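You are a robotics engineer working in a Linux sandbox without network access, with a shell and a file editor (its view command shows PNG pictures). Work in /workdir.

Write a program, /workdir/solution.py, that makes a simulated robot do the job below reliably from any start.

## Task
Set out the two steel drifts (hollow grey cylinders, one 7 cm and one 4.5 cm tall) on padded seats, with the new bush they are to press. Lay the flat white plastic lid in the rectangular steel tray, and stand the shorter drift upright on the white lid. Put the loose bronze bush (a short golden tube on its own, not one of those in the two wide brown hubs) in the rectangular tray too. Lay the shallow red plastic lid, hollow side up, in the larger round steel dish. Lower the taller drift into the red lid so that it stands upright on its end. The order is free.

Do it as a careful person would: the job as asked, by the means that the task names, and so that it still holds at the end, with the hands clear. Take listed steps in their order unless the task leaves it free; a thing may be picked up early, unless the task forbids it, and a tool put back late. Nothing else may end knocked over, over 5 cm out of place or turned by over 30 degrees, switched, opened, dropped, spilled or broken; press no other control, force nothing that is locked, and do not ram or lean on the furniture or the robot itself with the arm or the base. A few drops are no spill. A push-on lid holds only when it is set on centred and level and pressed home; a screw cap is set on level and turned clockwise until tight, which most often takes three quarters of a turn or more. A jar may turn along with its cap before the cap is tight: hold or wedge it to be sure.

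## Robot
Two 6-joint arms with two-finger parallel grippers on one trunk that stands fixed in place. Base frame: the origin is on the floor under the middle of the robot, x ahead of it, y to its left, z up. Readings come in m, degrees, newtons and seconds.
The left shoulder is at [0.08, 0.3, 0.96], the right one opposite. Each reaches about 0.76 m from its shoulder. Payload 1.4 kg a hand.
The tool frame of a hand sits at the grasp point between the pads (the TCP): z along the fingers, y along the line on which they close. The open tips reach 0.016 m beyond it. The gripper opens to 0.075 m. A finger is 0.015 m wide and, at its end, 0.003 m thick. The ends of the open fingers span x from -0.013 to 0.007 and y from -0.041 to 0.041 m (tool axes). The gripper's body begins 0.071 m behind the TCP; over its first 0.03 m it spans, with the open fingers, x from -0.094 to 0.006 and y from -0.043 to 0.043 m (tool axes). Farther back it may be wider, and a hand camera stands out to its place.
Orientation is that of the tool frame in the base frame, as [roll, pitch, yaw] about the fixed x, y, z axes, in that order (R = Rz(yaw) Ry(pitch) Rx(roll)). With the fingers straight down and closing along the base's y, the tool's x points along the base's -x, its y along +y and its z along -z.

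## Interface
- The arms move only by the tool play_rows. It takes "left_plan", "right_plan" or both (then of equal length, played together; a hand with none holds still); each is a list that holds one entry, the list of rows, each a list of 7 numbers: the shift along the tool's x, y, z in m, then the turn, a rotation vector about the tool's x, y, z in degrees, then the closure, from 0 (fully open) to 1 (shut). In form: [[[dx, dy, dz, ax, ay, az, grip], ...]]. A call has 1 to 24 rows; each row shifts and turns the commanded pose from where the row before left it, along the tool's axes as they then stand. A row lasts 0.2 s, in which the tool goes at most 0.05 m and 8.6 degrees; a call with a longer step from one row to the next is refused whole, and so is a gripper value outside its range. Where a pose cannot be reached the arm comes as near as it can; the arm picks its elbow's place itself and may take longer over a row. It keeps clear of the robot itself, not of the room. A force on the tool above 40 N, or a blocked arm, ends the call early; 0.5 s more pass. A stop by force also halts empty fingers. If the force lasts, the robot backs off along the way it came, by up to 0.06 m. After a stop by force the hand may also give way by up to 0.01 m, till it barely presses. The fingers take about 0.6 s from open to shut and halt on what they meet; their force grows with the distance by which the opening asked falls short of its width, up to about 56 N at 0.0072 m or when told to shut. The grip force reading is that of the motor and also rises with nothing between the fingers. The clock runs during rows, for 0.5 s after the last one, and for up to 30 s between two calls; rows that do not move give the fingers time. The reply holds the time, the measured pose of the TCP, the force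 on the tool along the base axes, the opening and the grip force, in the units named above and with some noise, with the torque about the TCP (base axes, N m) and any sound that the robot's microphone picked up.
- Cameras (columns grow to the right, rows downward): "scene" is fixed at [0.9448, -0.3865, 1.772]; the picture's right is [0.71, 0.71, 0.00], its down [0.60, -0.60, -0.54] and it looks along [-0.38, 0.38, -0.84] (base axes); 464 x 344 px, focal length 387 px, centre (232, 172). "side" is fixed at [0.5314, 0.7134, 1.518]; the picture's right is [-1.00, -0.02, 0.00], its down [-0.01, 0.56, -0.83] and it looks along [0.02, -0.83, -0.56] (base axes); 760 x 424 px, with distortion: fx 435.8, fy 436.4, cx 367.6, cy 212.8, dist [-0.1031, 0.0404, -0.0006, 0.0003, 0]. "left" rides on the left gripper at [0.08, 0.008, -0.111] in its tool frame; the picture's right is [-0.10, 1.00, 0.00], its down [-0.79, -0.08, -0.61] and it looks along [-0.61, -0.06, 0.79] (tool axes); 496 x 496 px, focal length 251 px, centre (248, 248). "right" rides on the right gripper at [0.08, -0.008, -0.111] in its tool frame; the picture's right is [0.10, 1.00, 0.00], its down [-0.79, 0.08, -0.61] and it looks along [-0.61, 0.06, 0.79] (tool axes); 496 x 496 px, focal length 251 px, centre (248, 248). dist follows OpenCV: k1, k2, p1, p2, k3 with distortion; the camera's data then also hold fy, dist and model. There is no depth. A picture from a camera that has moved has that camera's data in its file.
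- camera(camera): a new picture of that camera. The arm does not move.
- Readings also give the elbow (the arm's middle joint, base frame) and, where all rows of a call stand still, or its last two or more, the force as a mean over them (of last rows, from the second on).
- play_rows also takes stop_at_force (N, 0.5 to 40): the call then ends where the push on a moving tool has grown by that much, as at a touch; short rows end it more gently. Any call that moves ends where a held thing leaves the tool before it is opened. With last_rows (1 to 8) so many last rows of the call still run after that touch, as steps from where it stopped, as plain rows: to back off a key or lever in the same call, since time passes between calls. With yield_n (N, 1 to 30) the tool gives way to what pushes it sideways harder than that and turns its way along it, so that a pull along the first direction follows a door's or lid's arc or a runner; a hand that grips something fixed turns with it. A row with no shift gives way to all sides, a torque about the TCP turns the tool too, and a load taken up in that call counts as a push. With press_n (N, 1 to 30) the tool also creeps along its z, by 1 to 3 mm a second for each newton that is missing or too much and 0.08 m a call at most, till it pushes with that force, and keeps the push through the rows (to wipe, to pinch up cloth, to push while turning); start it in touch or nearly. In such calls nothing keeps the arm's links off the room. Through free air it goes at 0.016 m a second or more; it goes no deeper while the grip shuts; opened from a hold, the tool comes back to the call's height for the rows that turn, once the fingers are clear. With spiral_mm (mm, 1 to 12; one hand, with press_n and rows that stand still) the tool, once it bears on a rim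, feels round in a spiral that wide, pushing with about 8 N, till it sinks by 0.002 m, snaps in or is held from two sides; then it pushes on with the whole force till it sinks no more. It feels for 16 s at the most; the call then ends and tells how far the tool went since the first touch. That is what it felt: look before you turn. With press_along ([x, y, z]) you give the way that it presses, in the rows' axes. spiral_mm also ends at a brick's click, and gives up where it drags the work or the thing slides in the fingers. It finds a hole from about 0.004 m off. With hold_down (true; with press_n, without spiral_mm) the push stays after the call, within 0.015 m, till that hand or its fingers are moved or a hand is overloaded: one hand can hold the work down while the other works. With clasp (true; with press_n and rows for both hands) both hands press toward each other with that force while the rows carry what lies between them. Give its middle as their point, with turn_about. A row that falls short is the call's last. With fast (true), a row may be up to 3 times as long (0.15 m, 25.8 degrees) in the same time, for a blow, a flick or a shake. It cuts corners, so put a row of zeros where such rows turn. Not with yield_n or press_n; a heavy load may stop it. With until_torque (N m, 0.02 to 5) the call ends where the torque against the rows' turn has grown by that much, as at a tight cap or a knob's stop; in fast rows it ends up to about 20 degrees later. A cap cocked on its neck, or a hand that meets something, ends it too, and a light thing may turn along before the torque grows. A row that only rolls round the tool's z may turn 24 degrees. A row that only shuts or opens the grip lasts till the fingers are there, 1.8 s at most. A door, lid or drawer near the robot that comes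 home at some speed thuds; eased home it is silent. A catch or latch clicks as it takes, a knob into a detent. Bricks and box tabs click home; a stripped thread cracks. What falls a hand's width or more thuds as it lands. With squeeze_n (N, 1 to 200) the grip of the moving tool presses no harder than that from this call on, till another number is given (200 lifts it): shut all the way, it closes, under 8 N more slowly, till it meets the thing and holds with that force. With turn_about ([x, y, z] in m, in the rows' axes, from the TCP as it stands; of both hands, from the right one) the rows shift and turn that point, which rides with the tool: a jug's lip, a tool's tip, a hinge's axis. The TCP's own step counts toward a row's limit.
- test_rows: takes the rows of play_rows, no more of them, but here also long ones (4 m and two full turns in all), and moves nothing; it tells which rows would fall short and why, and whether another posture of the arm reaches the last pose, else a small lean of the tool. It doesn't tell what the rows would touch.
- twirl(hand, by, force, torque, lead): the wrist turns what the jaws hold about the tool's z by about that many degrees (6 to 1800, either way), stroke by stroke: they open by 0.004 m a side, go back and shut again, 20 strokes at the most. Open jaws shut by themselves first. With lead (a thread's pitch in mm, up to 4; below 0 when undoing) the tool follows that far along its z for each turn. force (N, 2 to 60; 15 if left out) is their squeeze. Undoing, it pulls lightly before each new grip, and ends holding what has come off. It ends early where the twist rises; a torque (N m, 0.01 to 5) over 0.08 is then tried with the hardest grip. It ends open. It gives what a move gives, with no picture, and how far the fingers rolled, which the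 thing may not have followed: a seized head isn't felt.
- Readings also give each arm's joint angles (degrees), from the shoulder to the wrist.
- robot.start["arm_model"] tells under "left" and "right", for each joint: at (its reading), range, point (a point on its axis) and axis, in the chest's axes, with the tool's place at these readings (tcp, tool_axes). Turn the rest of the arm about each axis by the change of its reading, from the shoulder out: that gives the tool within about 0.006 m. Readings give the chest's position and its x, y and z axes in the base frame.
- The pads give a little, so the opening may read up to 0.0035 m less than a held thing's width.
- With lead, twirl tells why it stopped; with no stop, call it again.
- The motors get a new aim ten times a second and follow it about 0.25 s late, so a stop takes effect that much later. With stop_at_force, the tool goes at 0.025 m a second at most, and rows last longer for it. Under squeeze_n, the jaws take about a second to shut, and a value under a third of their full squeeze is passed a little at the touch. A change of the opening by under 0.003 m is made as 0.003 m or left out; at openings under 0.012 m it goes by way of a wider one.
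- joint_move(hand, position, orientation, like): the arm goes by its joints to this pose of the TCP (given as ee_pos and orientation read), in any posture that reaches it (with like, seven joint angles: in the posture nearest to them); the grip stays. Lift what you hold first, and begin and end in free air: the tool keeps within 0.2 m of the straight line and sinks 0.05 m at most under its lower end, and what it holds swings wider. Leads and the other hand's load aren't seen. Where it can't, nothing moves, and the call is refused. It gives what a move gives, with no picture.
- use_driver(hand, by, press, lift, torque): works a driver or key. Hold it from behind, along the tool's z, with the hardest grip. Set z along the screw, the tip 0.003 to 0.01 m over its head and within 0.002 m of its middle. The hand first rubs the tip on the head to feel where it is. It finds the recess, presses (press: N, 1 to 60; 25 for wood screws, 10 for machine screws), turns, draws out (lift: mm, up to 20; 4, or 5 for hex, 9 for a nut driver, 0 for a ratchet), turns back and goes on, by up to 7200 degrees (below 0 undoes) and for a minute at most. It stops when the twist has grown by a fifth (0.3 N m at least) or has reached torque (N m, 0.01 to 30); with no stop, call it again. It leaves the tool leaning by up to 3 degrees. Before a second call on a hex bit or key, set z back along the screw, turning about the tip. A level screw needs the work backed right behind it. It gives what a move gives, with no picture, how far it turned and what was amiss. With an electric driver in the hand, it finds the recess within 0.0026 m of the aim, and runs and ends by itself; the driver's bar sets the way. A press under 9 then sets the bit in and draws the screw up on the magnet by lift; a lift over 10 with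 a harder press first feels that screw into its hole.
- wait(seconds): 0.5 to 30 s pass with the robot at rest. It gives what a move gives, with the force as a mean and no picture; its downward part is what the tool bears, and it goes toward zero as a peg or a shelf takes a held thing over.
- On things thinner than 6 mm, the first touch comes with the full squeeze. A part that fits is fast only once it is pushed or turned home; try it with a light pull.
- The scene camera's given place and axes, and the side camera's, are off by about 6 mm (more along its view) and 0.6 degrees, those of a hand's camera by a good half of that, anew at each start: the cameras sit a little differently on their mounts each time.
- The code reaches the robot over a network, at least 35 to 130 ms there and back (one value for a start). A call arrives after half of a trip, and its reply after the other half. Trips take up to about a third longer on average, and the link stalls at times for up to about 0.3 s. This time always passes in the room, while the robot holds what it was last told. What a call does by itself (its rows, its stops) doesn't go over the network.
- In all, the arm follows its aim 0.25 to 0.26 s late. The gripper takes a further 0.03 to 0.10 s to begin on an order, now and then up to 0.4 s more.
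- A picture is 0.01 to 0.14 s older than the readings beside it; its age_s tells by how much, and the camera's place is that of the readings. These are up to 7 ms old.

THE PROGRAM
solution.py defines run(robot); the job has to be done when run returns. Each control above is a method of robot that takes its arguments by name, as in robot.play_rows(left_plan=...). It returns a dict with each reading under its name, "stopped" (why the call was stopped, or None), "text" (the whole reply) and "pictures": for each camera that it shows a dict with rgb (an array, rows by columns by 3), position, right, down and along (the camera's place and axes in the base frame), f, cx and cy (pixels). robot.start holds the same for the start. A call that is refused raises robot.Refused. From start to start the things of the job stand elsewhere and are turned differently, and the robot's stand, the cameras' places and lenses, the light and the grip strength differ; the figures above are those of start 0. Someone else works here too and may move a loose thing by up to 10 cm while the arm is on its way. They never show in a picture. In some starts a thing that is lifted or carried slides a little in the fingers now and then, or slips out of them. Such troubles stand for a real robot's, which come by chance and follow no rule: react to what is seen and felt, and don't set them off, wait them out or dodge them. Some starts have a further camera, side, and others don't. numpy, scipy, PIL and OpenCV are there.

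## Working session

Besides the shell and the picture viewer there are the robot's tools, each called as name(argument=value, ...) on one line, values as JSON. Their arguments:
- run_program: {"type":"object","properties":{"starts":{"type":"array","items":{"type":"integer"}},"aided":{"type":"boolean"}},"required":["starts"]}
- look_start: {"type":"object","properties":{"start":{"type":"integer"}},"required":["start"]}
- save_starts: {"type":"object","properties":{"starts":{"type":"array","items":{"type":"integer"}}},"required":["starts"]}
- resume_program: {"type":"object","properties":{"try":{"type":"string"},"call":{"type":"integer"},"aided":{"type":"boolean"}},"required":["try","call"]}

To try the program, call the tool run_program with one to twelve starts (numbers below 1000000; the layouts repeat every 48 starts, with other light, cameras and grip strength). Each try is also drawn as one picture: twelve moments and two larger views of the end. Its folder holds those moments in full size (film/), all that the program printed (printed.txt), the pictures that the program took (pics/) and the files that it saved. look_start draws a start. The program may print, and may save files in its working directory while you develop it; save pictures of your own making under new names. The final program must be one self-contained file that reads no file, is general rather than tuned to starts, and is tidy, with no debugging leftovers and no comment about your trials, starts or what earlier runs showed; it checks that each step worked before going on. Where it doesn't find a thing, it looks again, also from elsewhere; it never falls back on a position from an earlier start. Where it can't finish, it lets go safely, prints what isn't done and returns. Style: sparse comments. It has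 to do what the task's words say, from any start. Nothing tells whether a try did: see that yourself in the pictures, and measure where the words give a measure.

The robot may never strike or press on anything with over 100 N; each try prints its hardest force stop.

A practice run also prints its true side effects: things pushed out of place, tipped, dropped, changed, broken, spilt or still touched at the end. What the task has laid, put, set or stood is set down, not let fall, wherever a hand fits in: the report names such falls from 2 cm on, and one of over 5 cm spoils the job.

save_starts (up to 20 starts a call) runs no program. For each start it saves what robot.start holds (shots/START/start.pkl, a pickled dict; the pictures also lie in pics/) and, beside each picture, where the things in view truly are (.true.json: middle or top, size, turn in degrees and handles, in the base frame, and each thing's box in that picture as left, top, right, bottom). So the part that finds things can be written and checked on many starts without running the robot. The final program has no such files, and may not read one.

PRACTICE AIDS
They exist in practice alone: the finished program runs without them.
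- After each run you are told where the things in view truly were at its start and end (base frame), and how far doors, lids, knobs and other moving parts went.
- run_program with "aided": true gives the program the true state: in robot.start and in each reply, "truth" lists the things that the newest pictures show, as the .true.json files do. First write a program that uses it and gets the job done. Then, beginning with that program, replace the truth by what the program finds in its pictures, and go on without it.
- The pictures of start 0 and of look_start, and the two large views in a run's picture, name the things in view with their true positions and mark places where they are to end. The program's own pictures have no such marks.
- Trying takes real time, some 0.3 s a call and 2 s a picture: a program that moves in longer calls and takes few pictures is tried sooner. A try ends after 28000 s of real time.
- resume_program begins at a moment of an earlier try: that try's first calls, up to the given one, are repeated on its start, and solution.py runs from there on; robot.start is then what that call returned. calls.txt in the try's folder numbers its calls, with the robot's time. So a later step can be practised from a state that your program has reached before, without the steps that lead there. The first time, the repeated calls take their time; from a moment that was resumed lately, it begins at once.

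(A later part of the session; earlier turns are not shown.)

```bash
cd /workdir; cat src/d_world.py src/e_arm.py
```

```text
CARRIERS = {name: ("tray", "dish", "white lid", "red lid") for name in SHAPES}
CARRIERS.update({"tray": (), "dish": (), "white lid": ("tray", "dish"), "red lid": ("tray", "dish")})
PASSES = [(1.5, 5), (1.0, 3), (1.0, 2)]
# Log odds below which a thing counts as gone; one that carries another has hardly left it standing.
DOUBT, DOUBT_BURDENED = -0.5, -4.0


class World:
    """Gaussian estimate of where the things are and of how far each camera is off."""

    def __init__(self, start):
        self.slot, spread = {}, []
        fixed = [name for name in start["pictures"] if name not in SIGN]
        blocks = [(name, [0.1, 0.1, 0.1]) for name in SHAPES]
        blocks += [(name, [0.006] * 3 + [0.009] * 3) for name in fixed]
        blocks += [(side, [0.008, 0.005, 0.006, *np.radians([0.7, 0.7, 1.5, 3.5, 2.5, 2.5])]) for side in SIGN]
        for name, sigma in blocks:
            self.slot[name] = slice(len(spread), len(spread) + len(sigma))
            spread += sigma
        self.fixed = fixed
        self.x, self.cov = np.zeros(len(spread)), np.diag(np.square(spread))
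        self.level, self.stance, self.lost_at, self.edge, self.backdrop = {}, {}, {}, {}, {}
        self.told_mount, self.mount, self.last_seen = {}, {}, {}
        for side in SIGN:
            view = View(side, start["pictures"][side])
            p, R = reading(start, side)
            self.told_mount[side] = R.T @ (view.told[0] - p), R.T @ view.told[1]
            self.mount[side] = calibrate_mount(view, self.told_mount[side], start[side + "_finger_gap"])

    def frame(self, name, x=None):
        state = (self.x if x is None else x)[self.slot[name]]
        return np.r_[state[:2], self.level[name]], rot(UP * state[2]) @ self.stance[name]

    def place(self, name):
        return self.frame(name)[0]

    def upright(self, name):
        return name in self.level and self.stance[name][2, 2] > 0.99

    def past_edge(self, points):
        y, x = np.transpose(sorted(self.edge.values()) or [(0.0, 0.0)])
        return points[..., 0] - np.interp(points[..., 1], y, x)

    def surface(self, points, name):
        """Height of what a thing would stand on at these places."""
        height = np.full(points.shape[:-1], BENCH)
        for other in CARRIERS[name]:
            if self.upright(other):
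                origin, axes = self.frame(other)
                over = beyond_rim(other, (points - origin) @ axes) < -0.004
                height = np.where(over, np.maximum(height, origin[2] + floor_of(other)), height)
        return height

    def seat(self, name):
        """The thing that this one rests on or in, if any."""
        points = placed(self.frame(name), body_points(name))
        lowest = np.r_[points.mean(0)[:2], points[:, 2].min()]
        for other in filter(self.upright, CARRIERS[name]):
            origin, axes = self.frame(other)
            if abs(lowest[2] - origin[2] - floor_of(other)) < 0.001 and beyond_rim(other, (lowest - origin) @ axes) < 0:
                return other
        return None

    def contents(self, name):
        """A container and all that is in it."""
        origin, axes = self.frame(name)
        return [other for other in self.level if beyond_rim(name, (middle(other, self.frame(other)) - origin) @ axes) < 0]

    def slide(self, name, shift):
        for other in self.contents(name):
            self.x[self.slot[other]][:2] += shift[:2]
            self.loosen(other, 0.005)

    @contextmanager
    def supposing(self, gone=None):
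        """Plan for a while on changes that are then undone."""
        kept = self.x.copy(), self.cov.copy(), dict(self.level), dict(self.stance)
        self.level.pop(gone, None)
        yield
        self.x, self.cov, self.level, self.stance = kept

    def assume(self, name, place, axes, sigma):
        """Start the estimate of a thing afresh."""
        s = self.slot[name]
        self.x[s], self.level[name], self.stance[name] = [place[0], place[1], 0], place[2], axes
        self.cov[s, :] = self.cov[:, s] = 0
        self.cov[s, s] = np.diag([sigma ** 2, sigma ** 2, (sigma / 0.1) ** 2])

    def loosen(self, name, sigma):
        """Allow for a thing having been nudged, or for an arm's error having changed."""
        s = self.slot[name]
        spread = [sigma] * 3 + [0] * 3 + [3 * sigma] * 3 if name in SIGN else [sigma, sigma, 8 * sigma]
        self.cov[s, s] += np.diag(np.square(spread))

    def forget(self, name):
        for other in [n for n in self.level if self.seat(n) == name]:
            self.forget(other)
        if name in self.level:
            self.lost_at.setdefault(name, self.place(name))
            del self.level[name]

    def twist_map(self, side, p, R):
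        """Shift and turn of the tool per unit of each of the arm's errors."""
        _, _, points, axes = posture(side, p, R)
        along = np.stack([np.cross(axes[..., 1, :], UP), axes[..., 1, :], axes[..., 0, :]], -2)
        return np.block([[along, 0 * along], [np.cross(axes, p[..., None, :] - points), axes]]).swapaxes(-1, -2)

    def true_tool(self, side, p, R, x=None):
        twist = self.twist_map(side, p, R) @ (self.x if x is None else x)[self.slot[side]]
        return p + twist[:3], rot(twist[3:]) @ R

    def read_tool(self, side, p, R):
        """The reading at which the tool truly has this pose."""
        q, Q = p, R
        for _ in range(3):
            twist = self.twist_map(side, q, Q) @ self.x[self.slot[side]]
            q, Q = p - twist[..., :3], rot(-twist[..., 3:]) @ R
        return q, Q

    def told_tool(self, view):
        offset, axes = self.told_mount[view.name]
        R = view.told[1] @ axes.T
        return view.told[0] - R @ offset, R

    def aim(self, view, x):
        """Give the view its pose under the state x; return its pivot and twist map."""
        if view.name not in SIGN:
            error = x[self.slot[view.name]]
            view.pose = view.told[0] + error[:3], rot(error[3:]) @ view.told[1]
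            return view.pose[0], np.eye(6)
        told = self.told_tool(view)
        p, R = self.true_tool(view.name, *told, x)
        offset, axes = self.mount[view.name]
        view.pose = p + R @ offset, R @ axes
        return p, self.twist_map(view.name, *told)

    def in_sight(self, view, points, name, x=None):
        """Which points of a thing lie before the camera with no other thing in the way."""
        eye = view.pose[0]
        keep = (points - eye) @ view.pose[1][:, 2] > 0.03
        for other in self.level:
            if other != name:
                origin, axes = self.frame(other, x)
                keep &= ~screened(other, (points - origin) @ axes, (eye - origin) @ axes)
        return keep

    def exposed(self, view, name, origin, axes, x=None, streaks=False):
        """The contour of a thing at this place that no other thing hides, and the whole contour's size."""
        eye = view.pose[0]
        points, tangents, outer = contour(name, (eye - origin) @ axes, streaks)
        points, tangents = origin + points @ axes.T, tangents @ axes.T
        keep = self.in_sight(view, points, name, x)
        return points[keep], tangents[keep], outer[keep], max(1, len(keep))

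    def edges(self, view, name, x):
        """Visible edge points of a thing, with their pixels and image normals."""
        points, tangents, _, _ = self.exposed(view, name, *self.frame(name, x), x)
        pixels, normals = view.outline(points, tangents)
        keep = view.shows(pixels)
        return points[keep], pixels[keep], normals[keep]

    def evidence(self, view, name, origin, axes, span=0.002):
        """Log odds that the thing is within `span` of this place, and the likeliest shift."""
        points, tangents, outer, size = self.exposed(view, name, origin, axes, streaks=streaked(name, axes))
        shifts = lattice(span)
        found = traits(view, middle(name, (origin, axes)) + shifts, points + shifts[:, None], tangents, outer, 0.002) / size
        odds = found @ looks(name, axes)
        return odds.max(), shifts[(odds + 20 * found[:, 0]).argmax()]

    def fit(self, view, names, start):
        """State and covariance that fit the picture's edges; each thing may be drawn a little off in it."""
        size = len(self.x)

        def measure(step, blur, span):
            x = self.x + step[:size]
            pivot, twist = self.aim(view, x)
            offsets, weights, rows = [np.zeros(0)], [np.zeros(0)], [np.zeros((0, len(step)))]
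            for k, name in enumerate(names):
                points, pixels, normals = self.edges(view, name, x)
                if len(points) < 8:
                    continue
                g = np.einsum("ni,nij->nj", normals, view.motion(points))
                J, own = np.zeros((len(points), len(step))), slice(size + 2 * k, size + 2 * k + 2)
                J[:, self.slot[name]] = np.column_stack([g[:, :2], np.cross(points - self.frame(name, x)[0], g)[:, 2]])
                J[:, self.slot[view.name]] = -np.hstack([g, np.cross(points - pivot, g)]) @ twist
                J[:, own] = normals
                d, w = view.snap(pixels + step[own], normals, blur, span)
                offsets.append(d)
                weights.append(w / (0.4 ** 2 + (g ** 2).sum(1) * 0.0005 ** 2) * min(1, 20 / len(points)))
                rows.append(J)
            return np.concatenate(offsets), np.concatenate(weights), np.vstack(rows)

        prior = block_diag(np.linalg.inv(self.cov), np.eye(2 * len(names)) / (0.6 if view.name in SIGN else 1.5) ** 2)
        step, information = settle(measure, np.r_[start, np.zeros(2 * len(names))], prior, PASSES)
        return self.x + step[:size], np.linalg.inv(information)[:size, :size]

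    def support(self, view, name, x):
        """Agreement of the picture with each visible edge point of a thing."""
        self.aim(view, x)
        return view.agreement(*self.edges(view, name, x)[1:], 1.0, 0.07)

    def starts(self, view, names):
        """Likely camera errors, by sampling the present uncertainty against the picture's edges."""
        pivot, twist = self.aim(view, self.x)
        s, rng = self.slot[view.name], np.random.default_rng(0)
        pixels, normals, shifts = [], [], []
        for name in names:
            points, u, n = self.edges(view, name, self.x)
            A = view.motion(points)
            shift = np.zeros((len(points), 2, len(self.x)))
            shift[..., s] = -np.concatenate([A, np.cross((points - pivot)[:, None], A)], -1) @ twist
            shift[..., self.slot[name].start:self.slot[name].start + 2] = A[..., :2]
            pixels.append(u[::2])
            normals.append(n[::2])
            shifts.append(shift[::2])
        pixels, normals, shifts = (np.concatenate(a) for a in (pixels, normals, shifts))
        root = np.linalg.cholesky(self.cov)
        shifts = shifts.reshape(-1, len(self.x)) @ root
        _, size, basis = np.linalg.svd(shifts, full_matrices=False)
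        size = size[:8] / np.sqrt(len(pixels))
        basis = basis[:8]
        shifts = (shifts @ basis.T).astype(np.float32)
        z = rng.normal(size=(int(np.clip(12 * size[0] * size[1], 300, 9000)), len(basis))) * np.clip(size / 4, 0, 1.3)
        for blur, jitter in ((3.0, 3.0), (2.0, 1.5), (1.5, 0.0)):
            trial = pixels + (z.astype(np.float32) @ shifts.T).reshape(len(z), -1, 2)
            merit = 0.7 * view.agreement(trial, normals, blur).sum(1) - 0.5 * (z ** 2).sum(1)
            z = z[np.argsort(-merit)[:40]]
            if jitter:
                z = np.vstack([z] + [z + rng.normal(size=z.shape) * np.minimum(jitter / size, 0.7) for _ in range(30)])
        picks = []
        for candidate in z:
            if all(np.linalg.norm((candidate - p) * size) > 4 for p in picks):
                picks.append(candidate)
        return [root @ basis.T @ p for p in picks[:3]]

    def best_fit(self, view, names):
        prior = np.linalg.inv(self.cov)

        def merit(fit):
            x = fit[0]
            return 0.6 * sum(self.support(view, n, x).sum() for n in names) - 0.5 * (x - self.x) @ prior @ (x - self.x)

        best = max((self.fit(view, names, start) for start in self.starts(view, names)), key=merit)
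        x, shifts = best[0].copy(), lattice(0.008)
        self.aim(view, x)
        for name in names:
            points, _, normals = self.edges(view, name, best[0])
            agreement = view.agreement(view.project(points + shifts[:, None]), normals, 1.0, 0.07).sum(1)
            x[self.slot[name]][:2] += shifts[(agreement - 400 * np.linalg.norm(shifts, axis=1)).argmax(), :2]
        return best if np.allclose(x, best[0]) else max(best, self.fit(view, names, x - self.x), key=merit)

    def update(self, view):
        """Fold a picture into the estimate; return the log odds that it gives for each thing in view."""
        if view.name in SIGN:
            p, R = self.told_tool(view)
            last_p, last_R = self.last_seen.get(view.name, (p, R))
            self.last_seen[view.name] = p, R
            self.loosen(view.name, 0.0007 + 0.008 * np.linalg.norm(p - last_p) + 0.0012 * np.linalg.norm(rotvec(R @ last_R.T)))
        names = [n for n in self.level if len(self.support(view, n, self.x)) >= 8]
        before, odds = self.x, {}
        while names:
            self.x, cov = self.best_fit(view, names)
            self.aim(view, self.x)
            odds.update({n: self.evidence(view, n, *self.frame(n))[0] for n in names})
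            if min(odds[n] for n in names) > DOUBT:
                self.cov = cov
                break
            self.x, names = before, [n for n in names if odds[n] > DOUBT]
        self.aim(view, self.x)
        view.aligned = view.name in self.fixed or sum(odds[n] for n in names) > 2
        if view.aligned and view.name in SIGN:
            self.measure_edge(view)
        return odds

    def measure_edge(self, view):
        """The bench's front edge shows as a bright lip over a dark face."""
        y = view.pose[0][1]
        slope, x, dy = np.meshgrid(np.linspace(-0.1, 0.1, 11), np.arange(0.3, 0.7, 0.001), np.linspace(-0.12, 0.12, 25), indexing="ij")
        points = np.stack([x + slope * dy + 0.006, y + dy, np.full(x.shape, BENCH - 0.009)], -1)
        pixels = view.project(points)
        light = view.read(view.smooth, pixels).mean(-1)
        seen = view.shows(pixels) & ((points - view.pose[0]) @ view.pose[1][:, 2] > 0.03)
        seen = seen[:, 4:] & seen[:, :-4]
        rise = ((light[:, 4:] - light[:, :-4]) * seen).sum(-1) / np.maximum(seen.sum(-1), 20)
        found = x[0, 2 + rise.max(0).argmax(), 0]
        if rise.max() > 0.6 and (view.name not in self.edge or abs(found - self.edge[view.name][1]) < 0.015):
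            self.edge[view.name] = y, found

    def mask_hand(self, view, gap):
        view.pose = self.mount[view.name]
        for part in gripper_parts(gap):
            hide(view, part)


def lattice(span):
    return np.mgrid[-span:span + 1e-6:0.002, -span:span + 1e-6:0.002, 0:1].reshape(3, -1).T


def hide(view, points, margin=3):
    hull = cv2.convexHull(np.clip(view.project(points), -3000, 3000).astype(np.int32))
    cv2.fillConvexPoly(view.hidden, hull, 255)
    cv2.polylines(view.hidden, [hull], True, 255, 2 * margin)


def reading(reply, side):
    R = Rotation.from_euler("xyz", reply[side + "_orientation"], degrees=True).as_matrix()
    return np.array(reply[side + "_ee_pos"], float), R


Hold = namedtuple("Hold", "name width frame goals")
BACKLASH = np.radians([0.07, 0.55, 0.15, 0.35, 0.25, 0.28])


def blend(a, b, share):
    return a[0] + share * (b[0] - a[0]), rot(share * rotvec(b[1] @ a[1].T)) @ a[1]


def between(a, b, step):
    count = int(np.ceil(max(np.linalg.norm(b[0] - a[0]) / step, np.linalg.norm(rotvec(b[1] @ a[1].T)) / 0.09, 1)))
    return [blend(a, b, (k + 1) / count) for k in range(count)]


class Arm:
    """Moves one hand to true poses, working off the sag and friction that its readings show."""

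    def __init__(self, robot, world, side):
        self.robot, self.world, self.side = robot, world, side
        self.reply = robot.start
        self.command = self.goal = self.read()
        self.lead = np.zeros(6)
        self.grip = 0.0
        self.holds = None

    def read(self):
        return reading(self.reply, self.side)

    def pose(self):
        return self.world.true_tool(self.side, *self.read())

    @property
    def gap(self):
        return self.reply[self.side + "_finger_gap"]

    def play(self, poses, **options):
        """Send commanded poses as rows; false if the robot stopped early or did not follow."""
        poses = [q for a, b in zip([self.command] + poses, poses) for q in between(a, b, 0.048)]
        for k in range(0, len(poses), 24):
            part = poses[k:k + 24]
            rows = [[*(Q.T @ (p - q)), *np.degrees(rotvec(Q.T @ R)), self.grip] for (q, Q), (p, R) in zip([self.command] + part, part)]
            self.reply = self.robot.play_rows(**{self.side + "_plan": [np.array(rows).tolist()]}, **options)
            self.command = part[-1]
            if self.reply["stopped"] or np.linalg.norm(self.command[0] - self.read()[0]) > 0.075:
                self.command = self.goal = self.read()
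                self.lead = np.zeros(6)
                return False
        return True

    def leading(self, pose):
        """The pose that the motors must aim at for the friction in the joints to leave the tool at this one."""
        _, _, points, axes = posture(self.side, *pose)
        return pose[0] + self.lead @ np.cross(axes, pose[0] - points), rot(self.lead @ axes) @ pose[1]

    def stride(self, pose):
        """Near full stretch the elbow must swing fast, so the tool goes slowly."""
        slack = min(posture(self.side, *q)[1] for q in (pose, self.world.true_tool(self.side, *pose)))
        return 0.003 + 0.3 * max(0, slack)

    def travel(self, start, goals, step, rest):
        p, R = self.leading(start)
        shift, turn = self.command[0] - p, self.command[1] @ R.T
        path, angles, poses = [start], posture(self.side, *start)[0], []
        for a, b in zip([start] + goals, goals):
            for pose in between(a, b, step):
                path += between(path[-1], pose, min(self.stride(path[-1]), self.stride(pose)))
        for pose in path[1:]:
            before, angles = angles, posture(self.side, *pose)[0]
            self.lead = np.clip(self.lead + 8 * np.radians(angles - before), -BACKLASH, BACKLASH)
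            p, R = self.leading(pose)
            poses.append((p + shift, turn @ R))
        self.goal = goals[-1]
        return self.play(list(zip(*eased(self.side, *stacked(poses + poses[-1:] * rest)))))

    def move(self, *poses, step=0.03, tolerance=None):
        """Go through free air along true poses."""
        goals = [self.world.read_tool(self.side, *pose) for pose in poses]
        done = self.travel(self.read(), goals, step, 2 if tolerance else 0)
        for _ in range(4 if tolerance else 0):
            if not done or np.linalg.norm(self.goal[0] - self.read()[0]) < tolerance:
                break
            done = self.travel(self.read(), goals[-1:], step, 1)
        return done

    def push(self, *poses, step=0.005):
        """Go on from the last goal, so that what the hand touches holds it back softly."""
        return self.travel(self.goal, [self.world.read_tool(self.side, *pose) for pose in poses], step, 1)

    def set_gap(self, gap, **options):
        self.grip = float(np.clip(1 - gap / MAX_GAP, 0, 1))
        return self.play([self.command], **options)
```

```bash
cd /workdir; cat src/f_room.py src/h_find.py
```

```text
# Sections through the hollow things: (distance beyond the rim, height), from the middle outward.
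SECTIONS = {
    "tray": [(-0.2, 0.004), (-0.014, 0.004), (-0.005, 0.056), (0.0, 0.056), (-0.010, 0.0)],
    "dish": [(-0.2, 0.014), (-0.011, 0.014), (-0.002, 0.042), (0.001, 0.042), (-0.005, 0.0)],
    "red lid": [(-0.2, 0.004), (-0.006, 0.004), (-0.002, 0.012), (0.0, 0.012), (-0.003, 0.0)],
}
TIP, HEEL = np.array([[0.006, 0.0, 0.016], [-0.013, 0.0, 0.016]])
ROOM = 0.012


def floor_of(name):
    return SECTIONS[name][0][1] if name in SECTIONS else SHAPES[name][1]


def distance_to(name, b, z):
    """Signed distance to a thing's wall from points that lie b beyond its rim and z over its foot."""
    top = SHAPES[name][1]
    section = np.array(SECTIONS.get(name, [(-0.2, top), (0.0, top), (0.0, 0.0), (-0.2, 0.0)]))
    walls = section[name in SECTIONS:]
    distance = np.full(b.shape, np.inf)
    for (b0, z0), (db, dz) in zip(walls, np.diff(walls, axis=0)):
        t = np.clip(((b - b0) * db + (z - z0) * dz) / (db * db + dz * dz), 0, 1)
        distance = np.minimum(distance, np.hypot(b - b0 - t * db, z - z0 - t * dz))
    foot = np.argmin(section[:, 1])
    depth = np.interp(b, *section[:foot].T) - z
    inside = (z > -0.002) & (depth > 0.001) & (b < section[foot, 0] * (1 - z / top))
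    return np.where(inside, -depth if name in SECTIONS else -distance, distance)


def clearance(world, points, ignore=()):
    """Least distance to the things from each set of points."""
    distance = np.full(points.shape[:-1], 0.03)
    for name in set(world.level) - set(ignore):
        origin, axes = world.frame(name)
        corners = placed((origin, axes), body_points(name))
        near = np.ones(distance.shape, bool)
        for k in range(3):
            near &= (points[..., k] > corners[:, k].min() - 0.03) & (points[..., k] < corners[:, k].max() + 0.03)
        local = (points[near] - origin) @ axes
        distance[near] = np.minimum(distance[near], distance_to(name, beyond_rim(name, local), local[:, 2]))
    return distance.min(-1)


def bench_clearance(world, points):
    ahead, above = world.past_edge(points), points[..., 2] - BENCH
    return np.where(ahead > 0, above, np.hypot(ahead, np.maximum(above, 0))).min(-1)


@lru_cache(maxsize=None)
def hand_points(gap):
    """Points on the fingers, and on the body and camera, in the tool frame."""
    z = np.linspace(0.016, -0.07, 19)
    back = np.interp(-z, [-0.016, -0.003, 0.031, 0.07], [-0.013, -0.015, -0.038, -0.065])
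    thick = np.interp(-z, [-0.016, 0.01, 0.043, 0.055, 0.07], [0.0034, 0.008, 0.021, 0.022, 0.01])
    fingers = [np.column_stack([0.0065 + s * (back - 0.0065), side * (gap / 2 + t * thick), z])
               for side in (-1, 1) for s, t in ((0, 0), (0, 1), (0.5, 1), (1, 0.8), (1, 0))]
    grid = np.mgrid[-0.094:0.006:9j, -0.046:0.046:9j, -0.101:-0.071:3j].reshape(3, -1).T
    box = grid[(abs(grid[:, 0] + 0.044) > 0.045) | (abs(grid[:, 1]) > 0.045)]
    circle = ring("hand", 1.0, 10)[0]
    parts = [box] + [0.033 * circle + [-OFFSET, 0, z] for z in (-0.12, -0.145, -0.17, -0.2)]
    parts += [0.006 * circle[::2, ::-1] + [x, 0, -0.111] for x in np.arange(0.01, 0.07, 0.01)]
    parts += [0.016 * np.roll(circle, k, axis=1) + [0.08, y, -0.111] for k in range(3) for y in (-0.006, 0.006)]
    return np.vstack(fingers), np.vstack(parts)


def swept(gap):
    """Points between the pads, where there must be nothing but the thing to be taken."""
    ways = np.arange(-gap / 2, gap / 2, 0.002)[:, None] * [0, 1, 0]
    return np.vstack([corner + ways for corner in (TIP, HEEL, np.zeros(3))])


def body_points(name):
    """Points round a thing's foot and top, in its own frame."""
    radius, height, _ = SHAPES[name]
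    return np.vstack([ring(name, radius, 16)[0] + z * UP for z in (0, height)])


def placed(pose, points):
    return pose[0][..., None, :] + points @ pose[1].swapaxes(-1, -2)


def reach(arm, pose):
    """How much stretch and joint travel (as a length) the arm has left at true poses."""
    angles, slack, _, _ = posture(arm.side, *arm.world.read_tool(arm.side, *pose))
    travel = np.minimum(angles - JOINT_RANGE[0], JOINT_RANGE[1] - angles).min(-1)
    return np.minimum(np.minimum(slack - 0.001, posture(arm.side, *pose)[1]), 0.003 * (travel - 2))


def raised(arm, pose, height):
    """The pose at another height, drawn back toward the shoulder if the arm would be too stretched there."""
    def slack(p):
        return np.minimum(*(posture(arm.side, *q)[1] for q in ((p, pose[1]), arm.world.read_tool(arm.side, p, pose[1]))))

    p, wanted = pose[0].copy(), np.clip(slack(pose[0]), 0.003, 0.015)
    p[..., 2] = height
    for _ in range(3):
        p = p - np.maximum(0, wanted - slack(p))[..., None] * heading(bearing(arm.side, p))
    return p, pose[1]


def room(world, pose, gap, load=None, ignore=()):
    """Clearance of the hand and its load (points in the tool frame) at true poses."""
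    fingers, body = (placed(pose, points) for points in hand_points(round(gap, 3)))
    parts = [clearance(world, fingers, ignore), clearance(world, body), bench_clearance(world, body),
             np.where(bench_clearance(world, fingers) < -0.001, -0.03, 0.03)]
    return np.min(parts if load is None else parts + [clearance(world, placed(pose, load), ignore)], 0)


def room_along(world, path, gap, load=None, ignore=()):
    poses = [path[0]] + [pose for a, b in zip(path, path[1:]) for pose in between(a, b, 0.012)]
    return room(world, stacked(poses), gap, load, ignore).min()


def stacked(poses):
    return np.array([p for p, _ in poses]), np.array([R for _, R in poses])


# Tilts of its axis at which a thing may come to rest after a fall.
RESTS = {"white lid": (8, 20, 40, 60), "red lid": (180, 20, 42, 64, 116, 138, 160), "bush": (90,),
         "short drift": (90, 180, 12, 60, 78, 102, 120), "tall drift": (90, 57, 68, 80, 100, 112)}


def stances(name, fallen):
    """The (azimuth, tilt) pairs in which a thing is looked for."""
    if name == "tray":
        return [(azimuth, 0) for azimuth in range(-80, 91, 10)]
    turns = {tilt: range(0, 180 if name == "bush" else 360, 12 if 45 < tilt < 135 else 30) for tilt in RESTS.get(name, ())}
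    return [(0, 0)] + [(a, tilt) for tilt in turns if fallen for a in (turns[tilt] if tilt < 180 else [0])]


def resting(world, name, spots, axes):
    """The origins of a thing whose middle is over these spots and whose lowest part rests on something."""
    points = body_points(name) @ axes.T
    low = points[points[:, 2] < points[:, 2].min() + 0.001]
    origins = spots - axes[:, 2] * SHAPES[name][1] / 2
    origins[..., 2] = world.surface(origins + low.mean(0), name) - low[:, 2].min()
    return origins


def vacant(world, name, origins, axes):
    """Where a thing would not run through another, and has something to lean on if it needs that."""
    radius, height, _ = SHAPES[name]
    heights, middles = (body_points(name) @ axes[2]), middle(name, (origins, axes))
    girth, leans = radius if abs(axes[2, 2]) > 0.999 else min(radius, height / 2), 0.05 < abs(axes[2, 2]) < 0.999
    free, propped = world.past_edge(middles) > -0.005, not leans
    for other in filter(world.upright, world.level):
        frame = world.frame(other)
        apart = beyond_rim(other, (middles - frame[0]) @ frame[1])
        low, high = (origins[:, 2] + h - frame[0][2] for h in (heights.min(), heights.max()))
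        level = (low < SHAPES[other][1] - 0.001) & (high > 0.001)
        if not leans and name not in CARRIERS[other]:
            free &= ~level | ((abs(apart) if other in CARRIERS[name] else apart) > girth - 0.005)
        propped |= level & (apart < max(radius, height / 2) + 0.005)
    return free & propped


def untouched(world, view, points, name):
    """Which points a fixed camera shows just as they were before anything was moved."""
    if view.name in SIGN or view.name not in world.backdrop:
        return np.zeros(len(points), bool)
    change = view.smooth - world.backdrop[view.name].smooth
    change = cv2.blur(np.float32(abs(change - np.median(change)).max(2) > 0.05), (7, 7))
    pixels = view.project(points)
    return view.shows(pixels) & world.in_sight(view, points, name) & (view.read(change, pixels) < 0.3)


def unexplained(world, view):
    """The view without the edges that the known things account for."""
    view = copy(view)
    view.hidden = view.hidden.copy()
    for name in world.level:
        points, tangents, _, _ = world.exposed(view, name, *world.frame(name))
        dashes = view.project(points[:, None] + [[-0.005], [0.005]] * tangents[:, None])
        cv2.polylines(view.hidden, list(np.clip(dashes.round(), -3000, 3000).astype(np.int32)), False, 255, 2)
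    return view


def odds_map(view, name, origins, axes, step):
    """Rough log odds for a thing at each of many places, lenient where it may be partly hidden."""
    odds, middles = np.zeros(len(origins)), middle(name, (origins, axes))
    weights, streaks = looks(name, axes) * [1, 1, 1, 1, 1, 1, 0.5], streaked(name, axes)
    ahead = (middles - view.pose[0]) @ view.pose[1][:, 2] > 0.05
    todo = np.flatnonzero(ahead & (abs(view.project(middles) - view.size / 2) < 0.55 * view.size).all(1))
    eyes = (view.pose[0] - origins) @ axes
    todo = todo[np.argsort(unit(eyes[todo])[:, 2])]
    for part in np.array_split(todo, 1 + len(todo) // 400) if len(todo) else ():
        facing = rot(np.arctan2(eyes[part, 1], eyes[part, 0])[:, None] * UP * (name != "tray"))
        points, tangents, outer = contour(name, np.median(np.einsum("ki,kij->kj", eyes[part], facing), 0), streaks)
        few, turned = np.linspace(0, len(points) - 1, 36).astype(int), axes @ facing
        points, tangents = placed((origins[part], turned), points[few]), tangents[few] @ turned.swapaxes(1, 2)
        odds[part] = traits(view, middles[part], points, tangents, outer[few], 0 if streaks else step) @ weights / len(few)
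    return odds


def weigh(world, views, name, spot, stance, span):
    """Log odds for a thing near a spot, and the likeliest such spot."""
    axes = tipped(*stance)
    origin = resting(world, name, spot, axes)
    odds, shifts = zip(*(world.evidence(view, name, origin, axes, span) for view in views))
    return sum(odds), spot + np.average(shifts, 0, np.maximum(odds, 0.01))


def refine(world, views, name, spot, stance):
    """Climb from a rough find to the (log odds, spot, stance) that fits best."""
    best = *weigh(world, views, name, spot, stance, 0.008), stance
    for turn, lean in [(8, 0), (0, 6), (4, 0), (0, 3)] if stance[1] % 180 and best[0] > -3 else ():
        for sign in (1, -1) if turn or stance[1] != 90 else ():
            other = best[2][0] + sign * turn, best[2][1] + sign * lean
            best = max(best, (*weigh(world, views, name, best[1], other, 0.004), other), key=first)
    return (*weigh(world, views, name, best[1], best[2], 0.004), best[2]) if name in world.lost_at else best


def search(world, views, name):
    """The likeliest (log odds, origin, axes) of a thing anywhere on the bench."""
    step = 0.005 if CARRIERS[name] else 0.008
    grid = np.mgrid[0.34:0.85:step, -0.56:0.56:step, 0:1][..., 0]
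    spots, views = grid.reshape(3, -1).T, [unexplained(world, view) for view in views]
    lowest, (radius, height, _) = resting(world, name, spots, LEVEL), SHAPES[name]
    core = lowest + min(radius, height / 2) * UP
    still = np.any([untouched(world, view, core, name) for view in views], 0)
    away = np.linalg.norm((spots - world.lost_at.get(name, spots))[:, :2], axis=1)
    doubt = np.clip(60 * (away - 0.11), 0, 14) + 5 * still * (away > 0.04)
    probes = 0.7 * radius * heading(np.arange(0, 360, 90)) + np.array([[0.2], [0.7], [0.2], [0.7]]) * height * UP
    sight = np.mean([[world.in_sight(view, lowest + probe, name) for view in views] for probe in probes], 0)
    peaks = {}
    for stance in stances(name, name in world.lost_at):
        axes = tipped(*stance)
        free = ~still & (away < (0.35 if stance[1] == 90 else 0.2)) if stance[1] else away >= 0
        origins = resting(world, name, spots[free], axes)
        keep = vacant(world, name, origins, axes)
        free[free] = keep
        odds = np.zeros((len(views), len(spots)))
        odds[:, free] = [odds_map(view, name, origins[keep], axes, step) for view in views]
        total = maximum_filter((odds * sight).reshape(-1, *grid.shape[1:]), (1, 3, 3)).sum(0)
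        total = np.where(free, cv2.blur(total, (3, 3)).ravel() - doubt, -99).reshape(total.shape)
        tops = np.flatnonzero((total == maximum_filter(total, 7)).ravel() & free)
        peaks.setdefault(stance[1], []).extend((total.flat[k], k, stance) for k in tops)
    finds = [(-99.0, spots[0], (0, 0))]
    for tilt, found in peaks.items():
        for _, k, stance in sorted(found, reverse=True)[:8 if tilt in (0, 90) else 4]:
            odds, spot, stance = refine(world, views, name, spots[k], stance)
            if odds > 0 and away[k] > 0.04 and world.backdrop:
                odds -= max(0, weigh(world, world.backdrop.values(), name, spot, stance, 0.004)[0])
            finds.append((odds - doubt[k] - (tilt > 0) - 2 * (tilt % 90 > 0) - 3 * (tilt > 110), spot, stance))
    world.finds = sorted(finds, key=first, reverse=True)
    odds, spot, stance = max(finds, key=first)
    return odds, resting(world, name, spot, tipped(*stance)), tipped(*stance)


def groove_depth(world, view, name):
    """How much darker a line runs round a drift near its supposed foot than near its top."""
    (origin, axes), (radius, length, _) = world.frame(name), SHAPES[name]
    eye = (view.pose[0] - origin) @ axes
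    around = radius * heading(np.degrees(np.arctan2(eye[1], eye[0])) + np.linspace(-50, 50, 11))
    heights = length * np.array([[0.28], [0.72]]) + np.linspace(-0.005, 0.005, 21)
    points = origin + (around[:, None, None] + heights[..., None] * UP) @ axes.T
    pixels = view.project(points)
    seen = view.shows(pixels) & world.in_sight(view, points.reshape(-1, 3), name).reshape(pixels.shape[:-1])
    light = view.read(view.log, pixels[seen.all((1, 2))]).mean(-1)
    if len(light) < 5:
        return 0.0
    dips = maximum_filter(np.minimum(light[..., :-6], light[..., 6:]) - light[..., 3:-3], (1, 1, 3))
    return np.subtract(*np.median(dips, 0).max(-1))


def introduce(world, name, frame):
    """Enter a thing that was found, and lift onto it whatever stands there."""
    world.assume(name, *frame, 0.008)
    for other in [other for other in world.level if name in CARRIERS[other]]:
        frame = world.frame(other)
        world.level[other] = resting(world, other, middle(other, frame), frame[1])[2]


def take_stock(world, views, names):
    """Bring the named things up to date from a set of pictures; return the log odds of each."""
    x, cov, last_seen, finds = world.x, world.cov.copy(), dict(world.last_seen), {}
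    former, fallen = {name: world.frame(name) for name in world.level}, set(world.lost_at)
    for needed in (1.0, 4.0, 1.0, None):
        world.x, world.cov, world.last_seen = x.copy(), cov.copy(), dict(last_seen)
        for name in [name for name in finds if name in world.level]:
            introduce(world, name, finds[name])
        odds = Counter()
        for view in views:
            odds.update(world.update(view))
        burdened = [world.seat(name) for name in world.level if odds[name] > DOUBT]
        for name in list(world.level):
            if odds[name] < (DOUBT_BURDENED if name in burdened else DOUBT):
                world.forget(name)
        missing = [name for name in names if name not in world.level]
        usable = [view for view in views if view.aligned]
        if not missing or needed is None:
            break
        if len(usable) == len(world.fixed):
            missing = [name for name in missing if not CARRIERS[name]] or missing
        # What a fallen thing may only be hiding gets a second look at its old place.
        hidden = [name for name in missing if name in former and fallen]
        for name in [name for name in missing if name not in hidden]:
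            found, *frame = search(world, usable, name)
            if found > needed:
                finds[name] = frame
                introduce(world, name, frame)
        for name in hidden:
            finds[name] = former.pop(name)
            introduce(world, name, finds[name])
    for name in [name for name in world.level if "drift" in name]:
        if sum(groove_depth(world, view, name) for view in usable) < -0.3:
            origin, axes = world.frame(name)
            world.assume(name, origin + SHAPES[name][1] * axes[:, 2], axes * [-1, 1, -1], 0.003)
    world.lost_at = {name: place for name, place in world.lost_at.items() if name in missing}
    world.backdrop = world.backdrop or {view.name: view for view in usable}
    return odds
```

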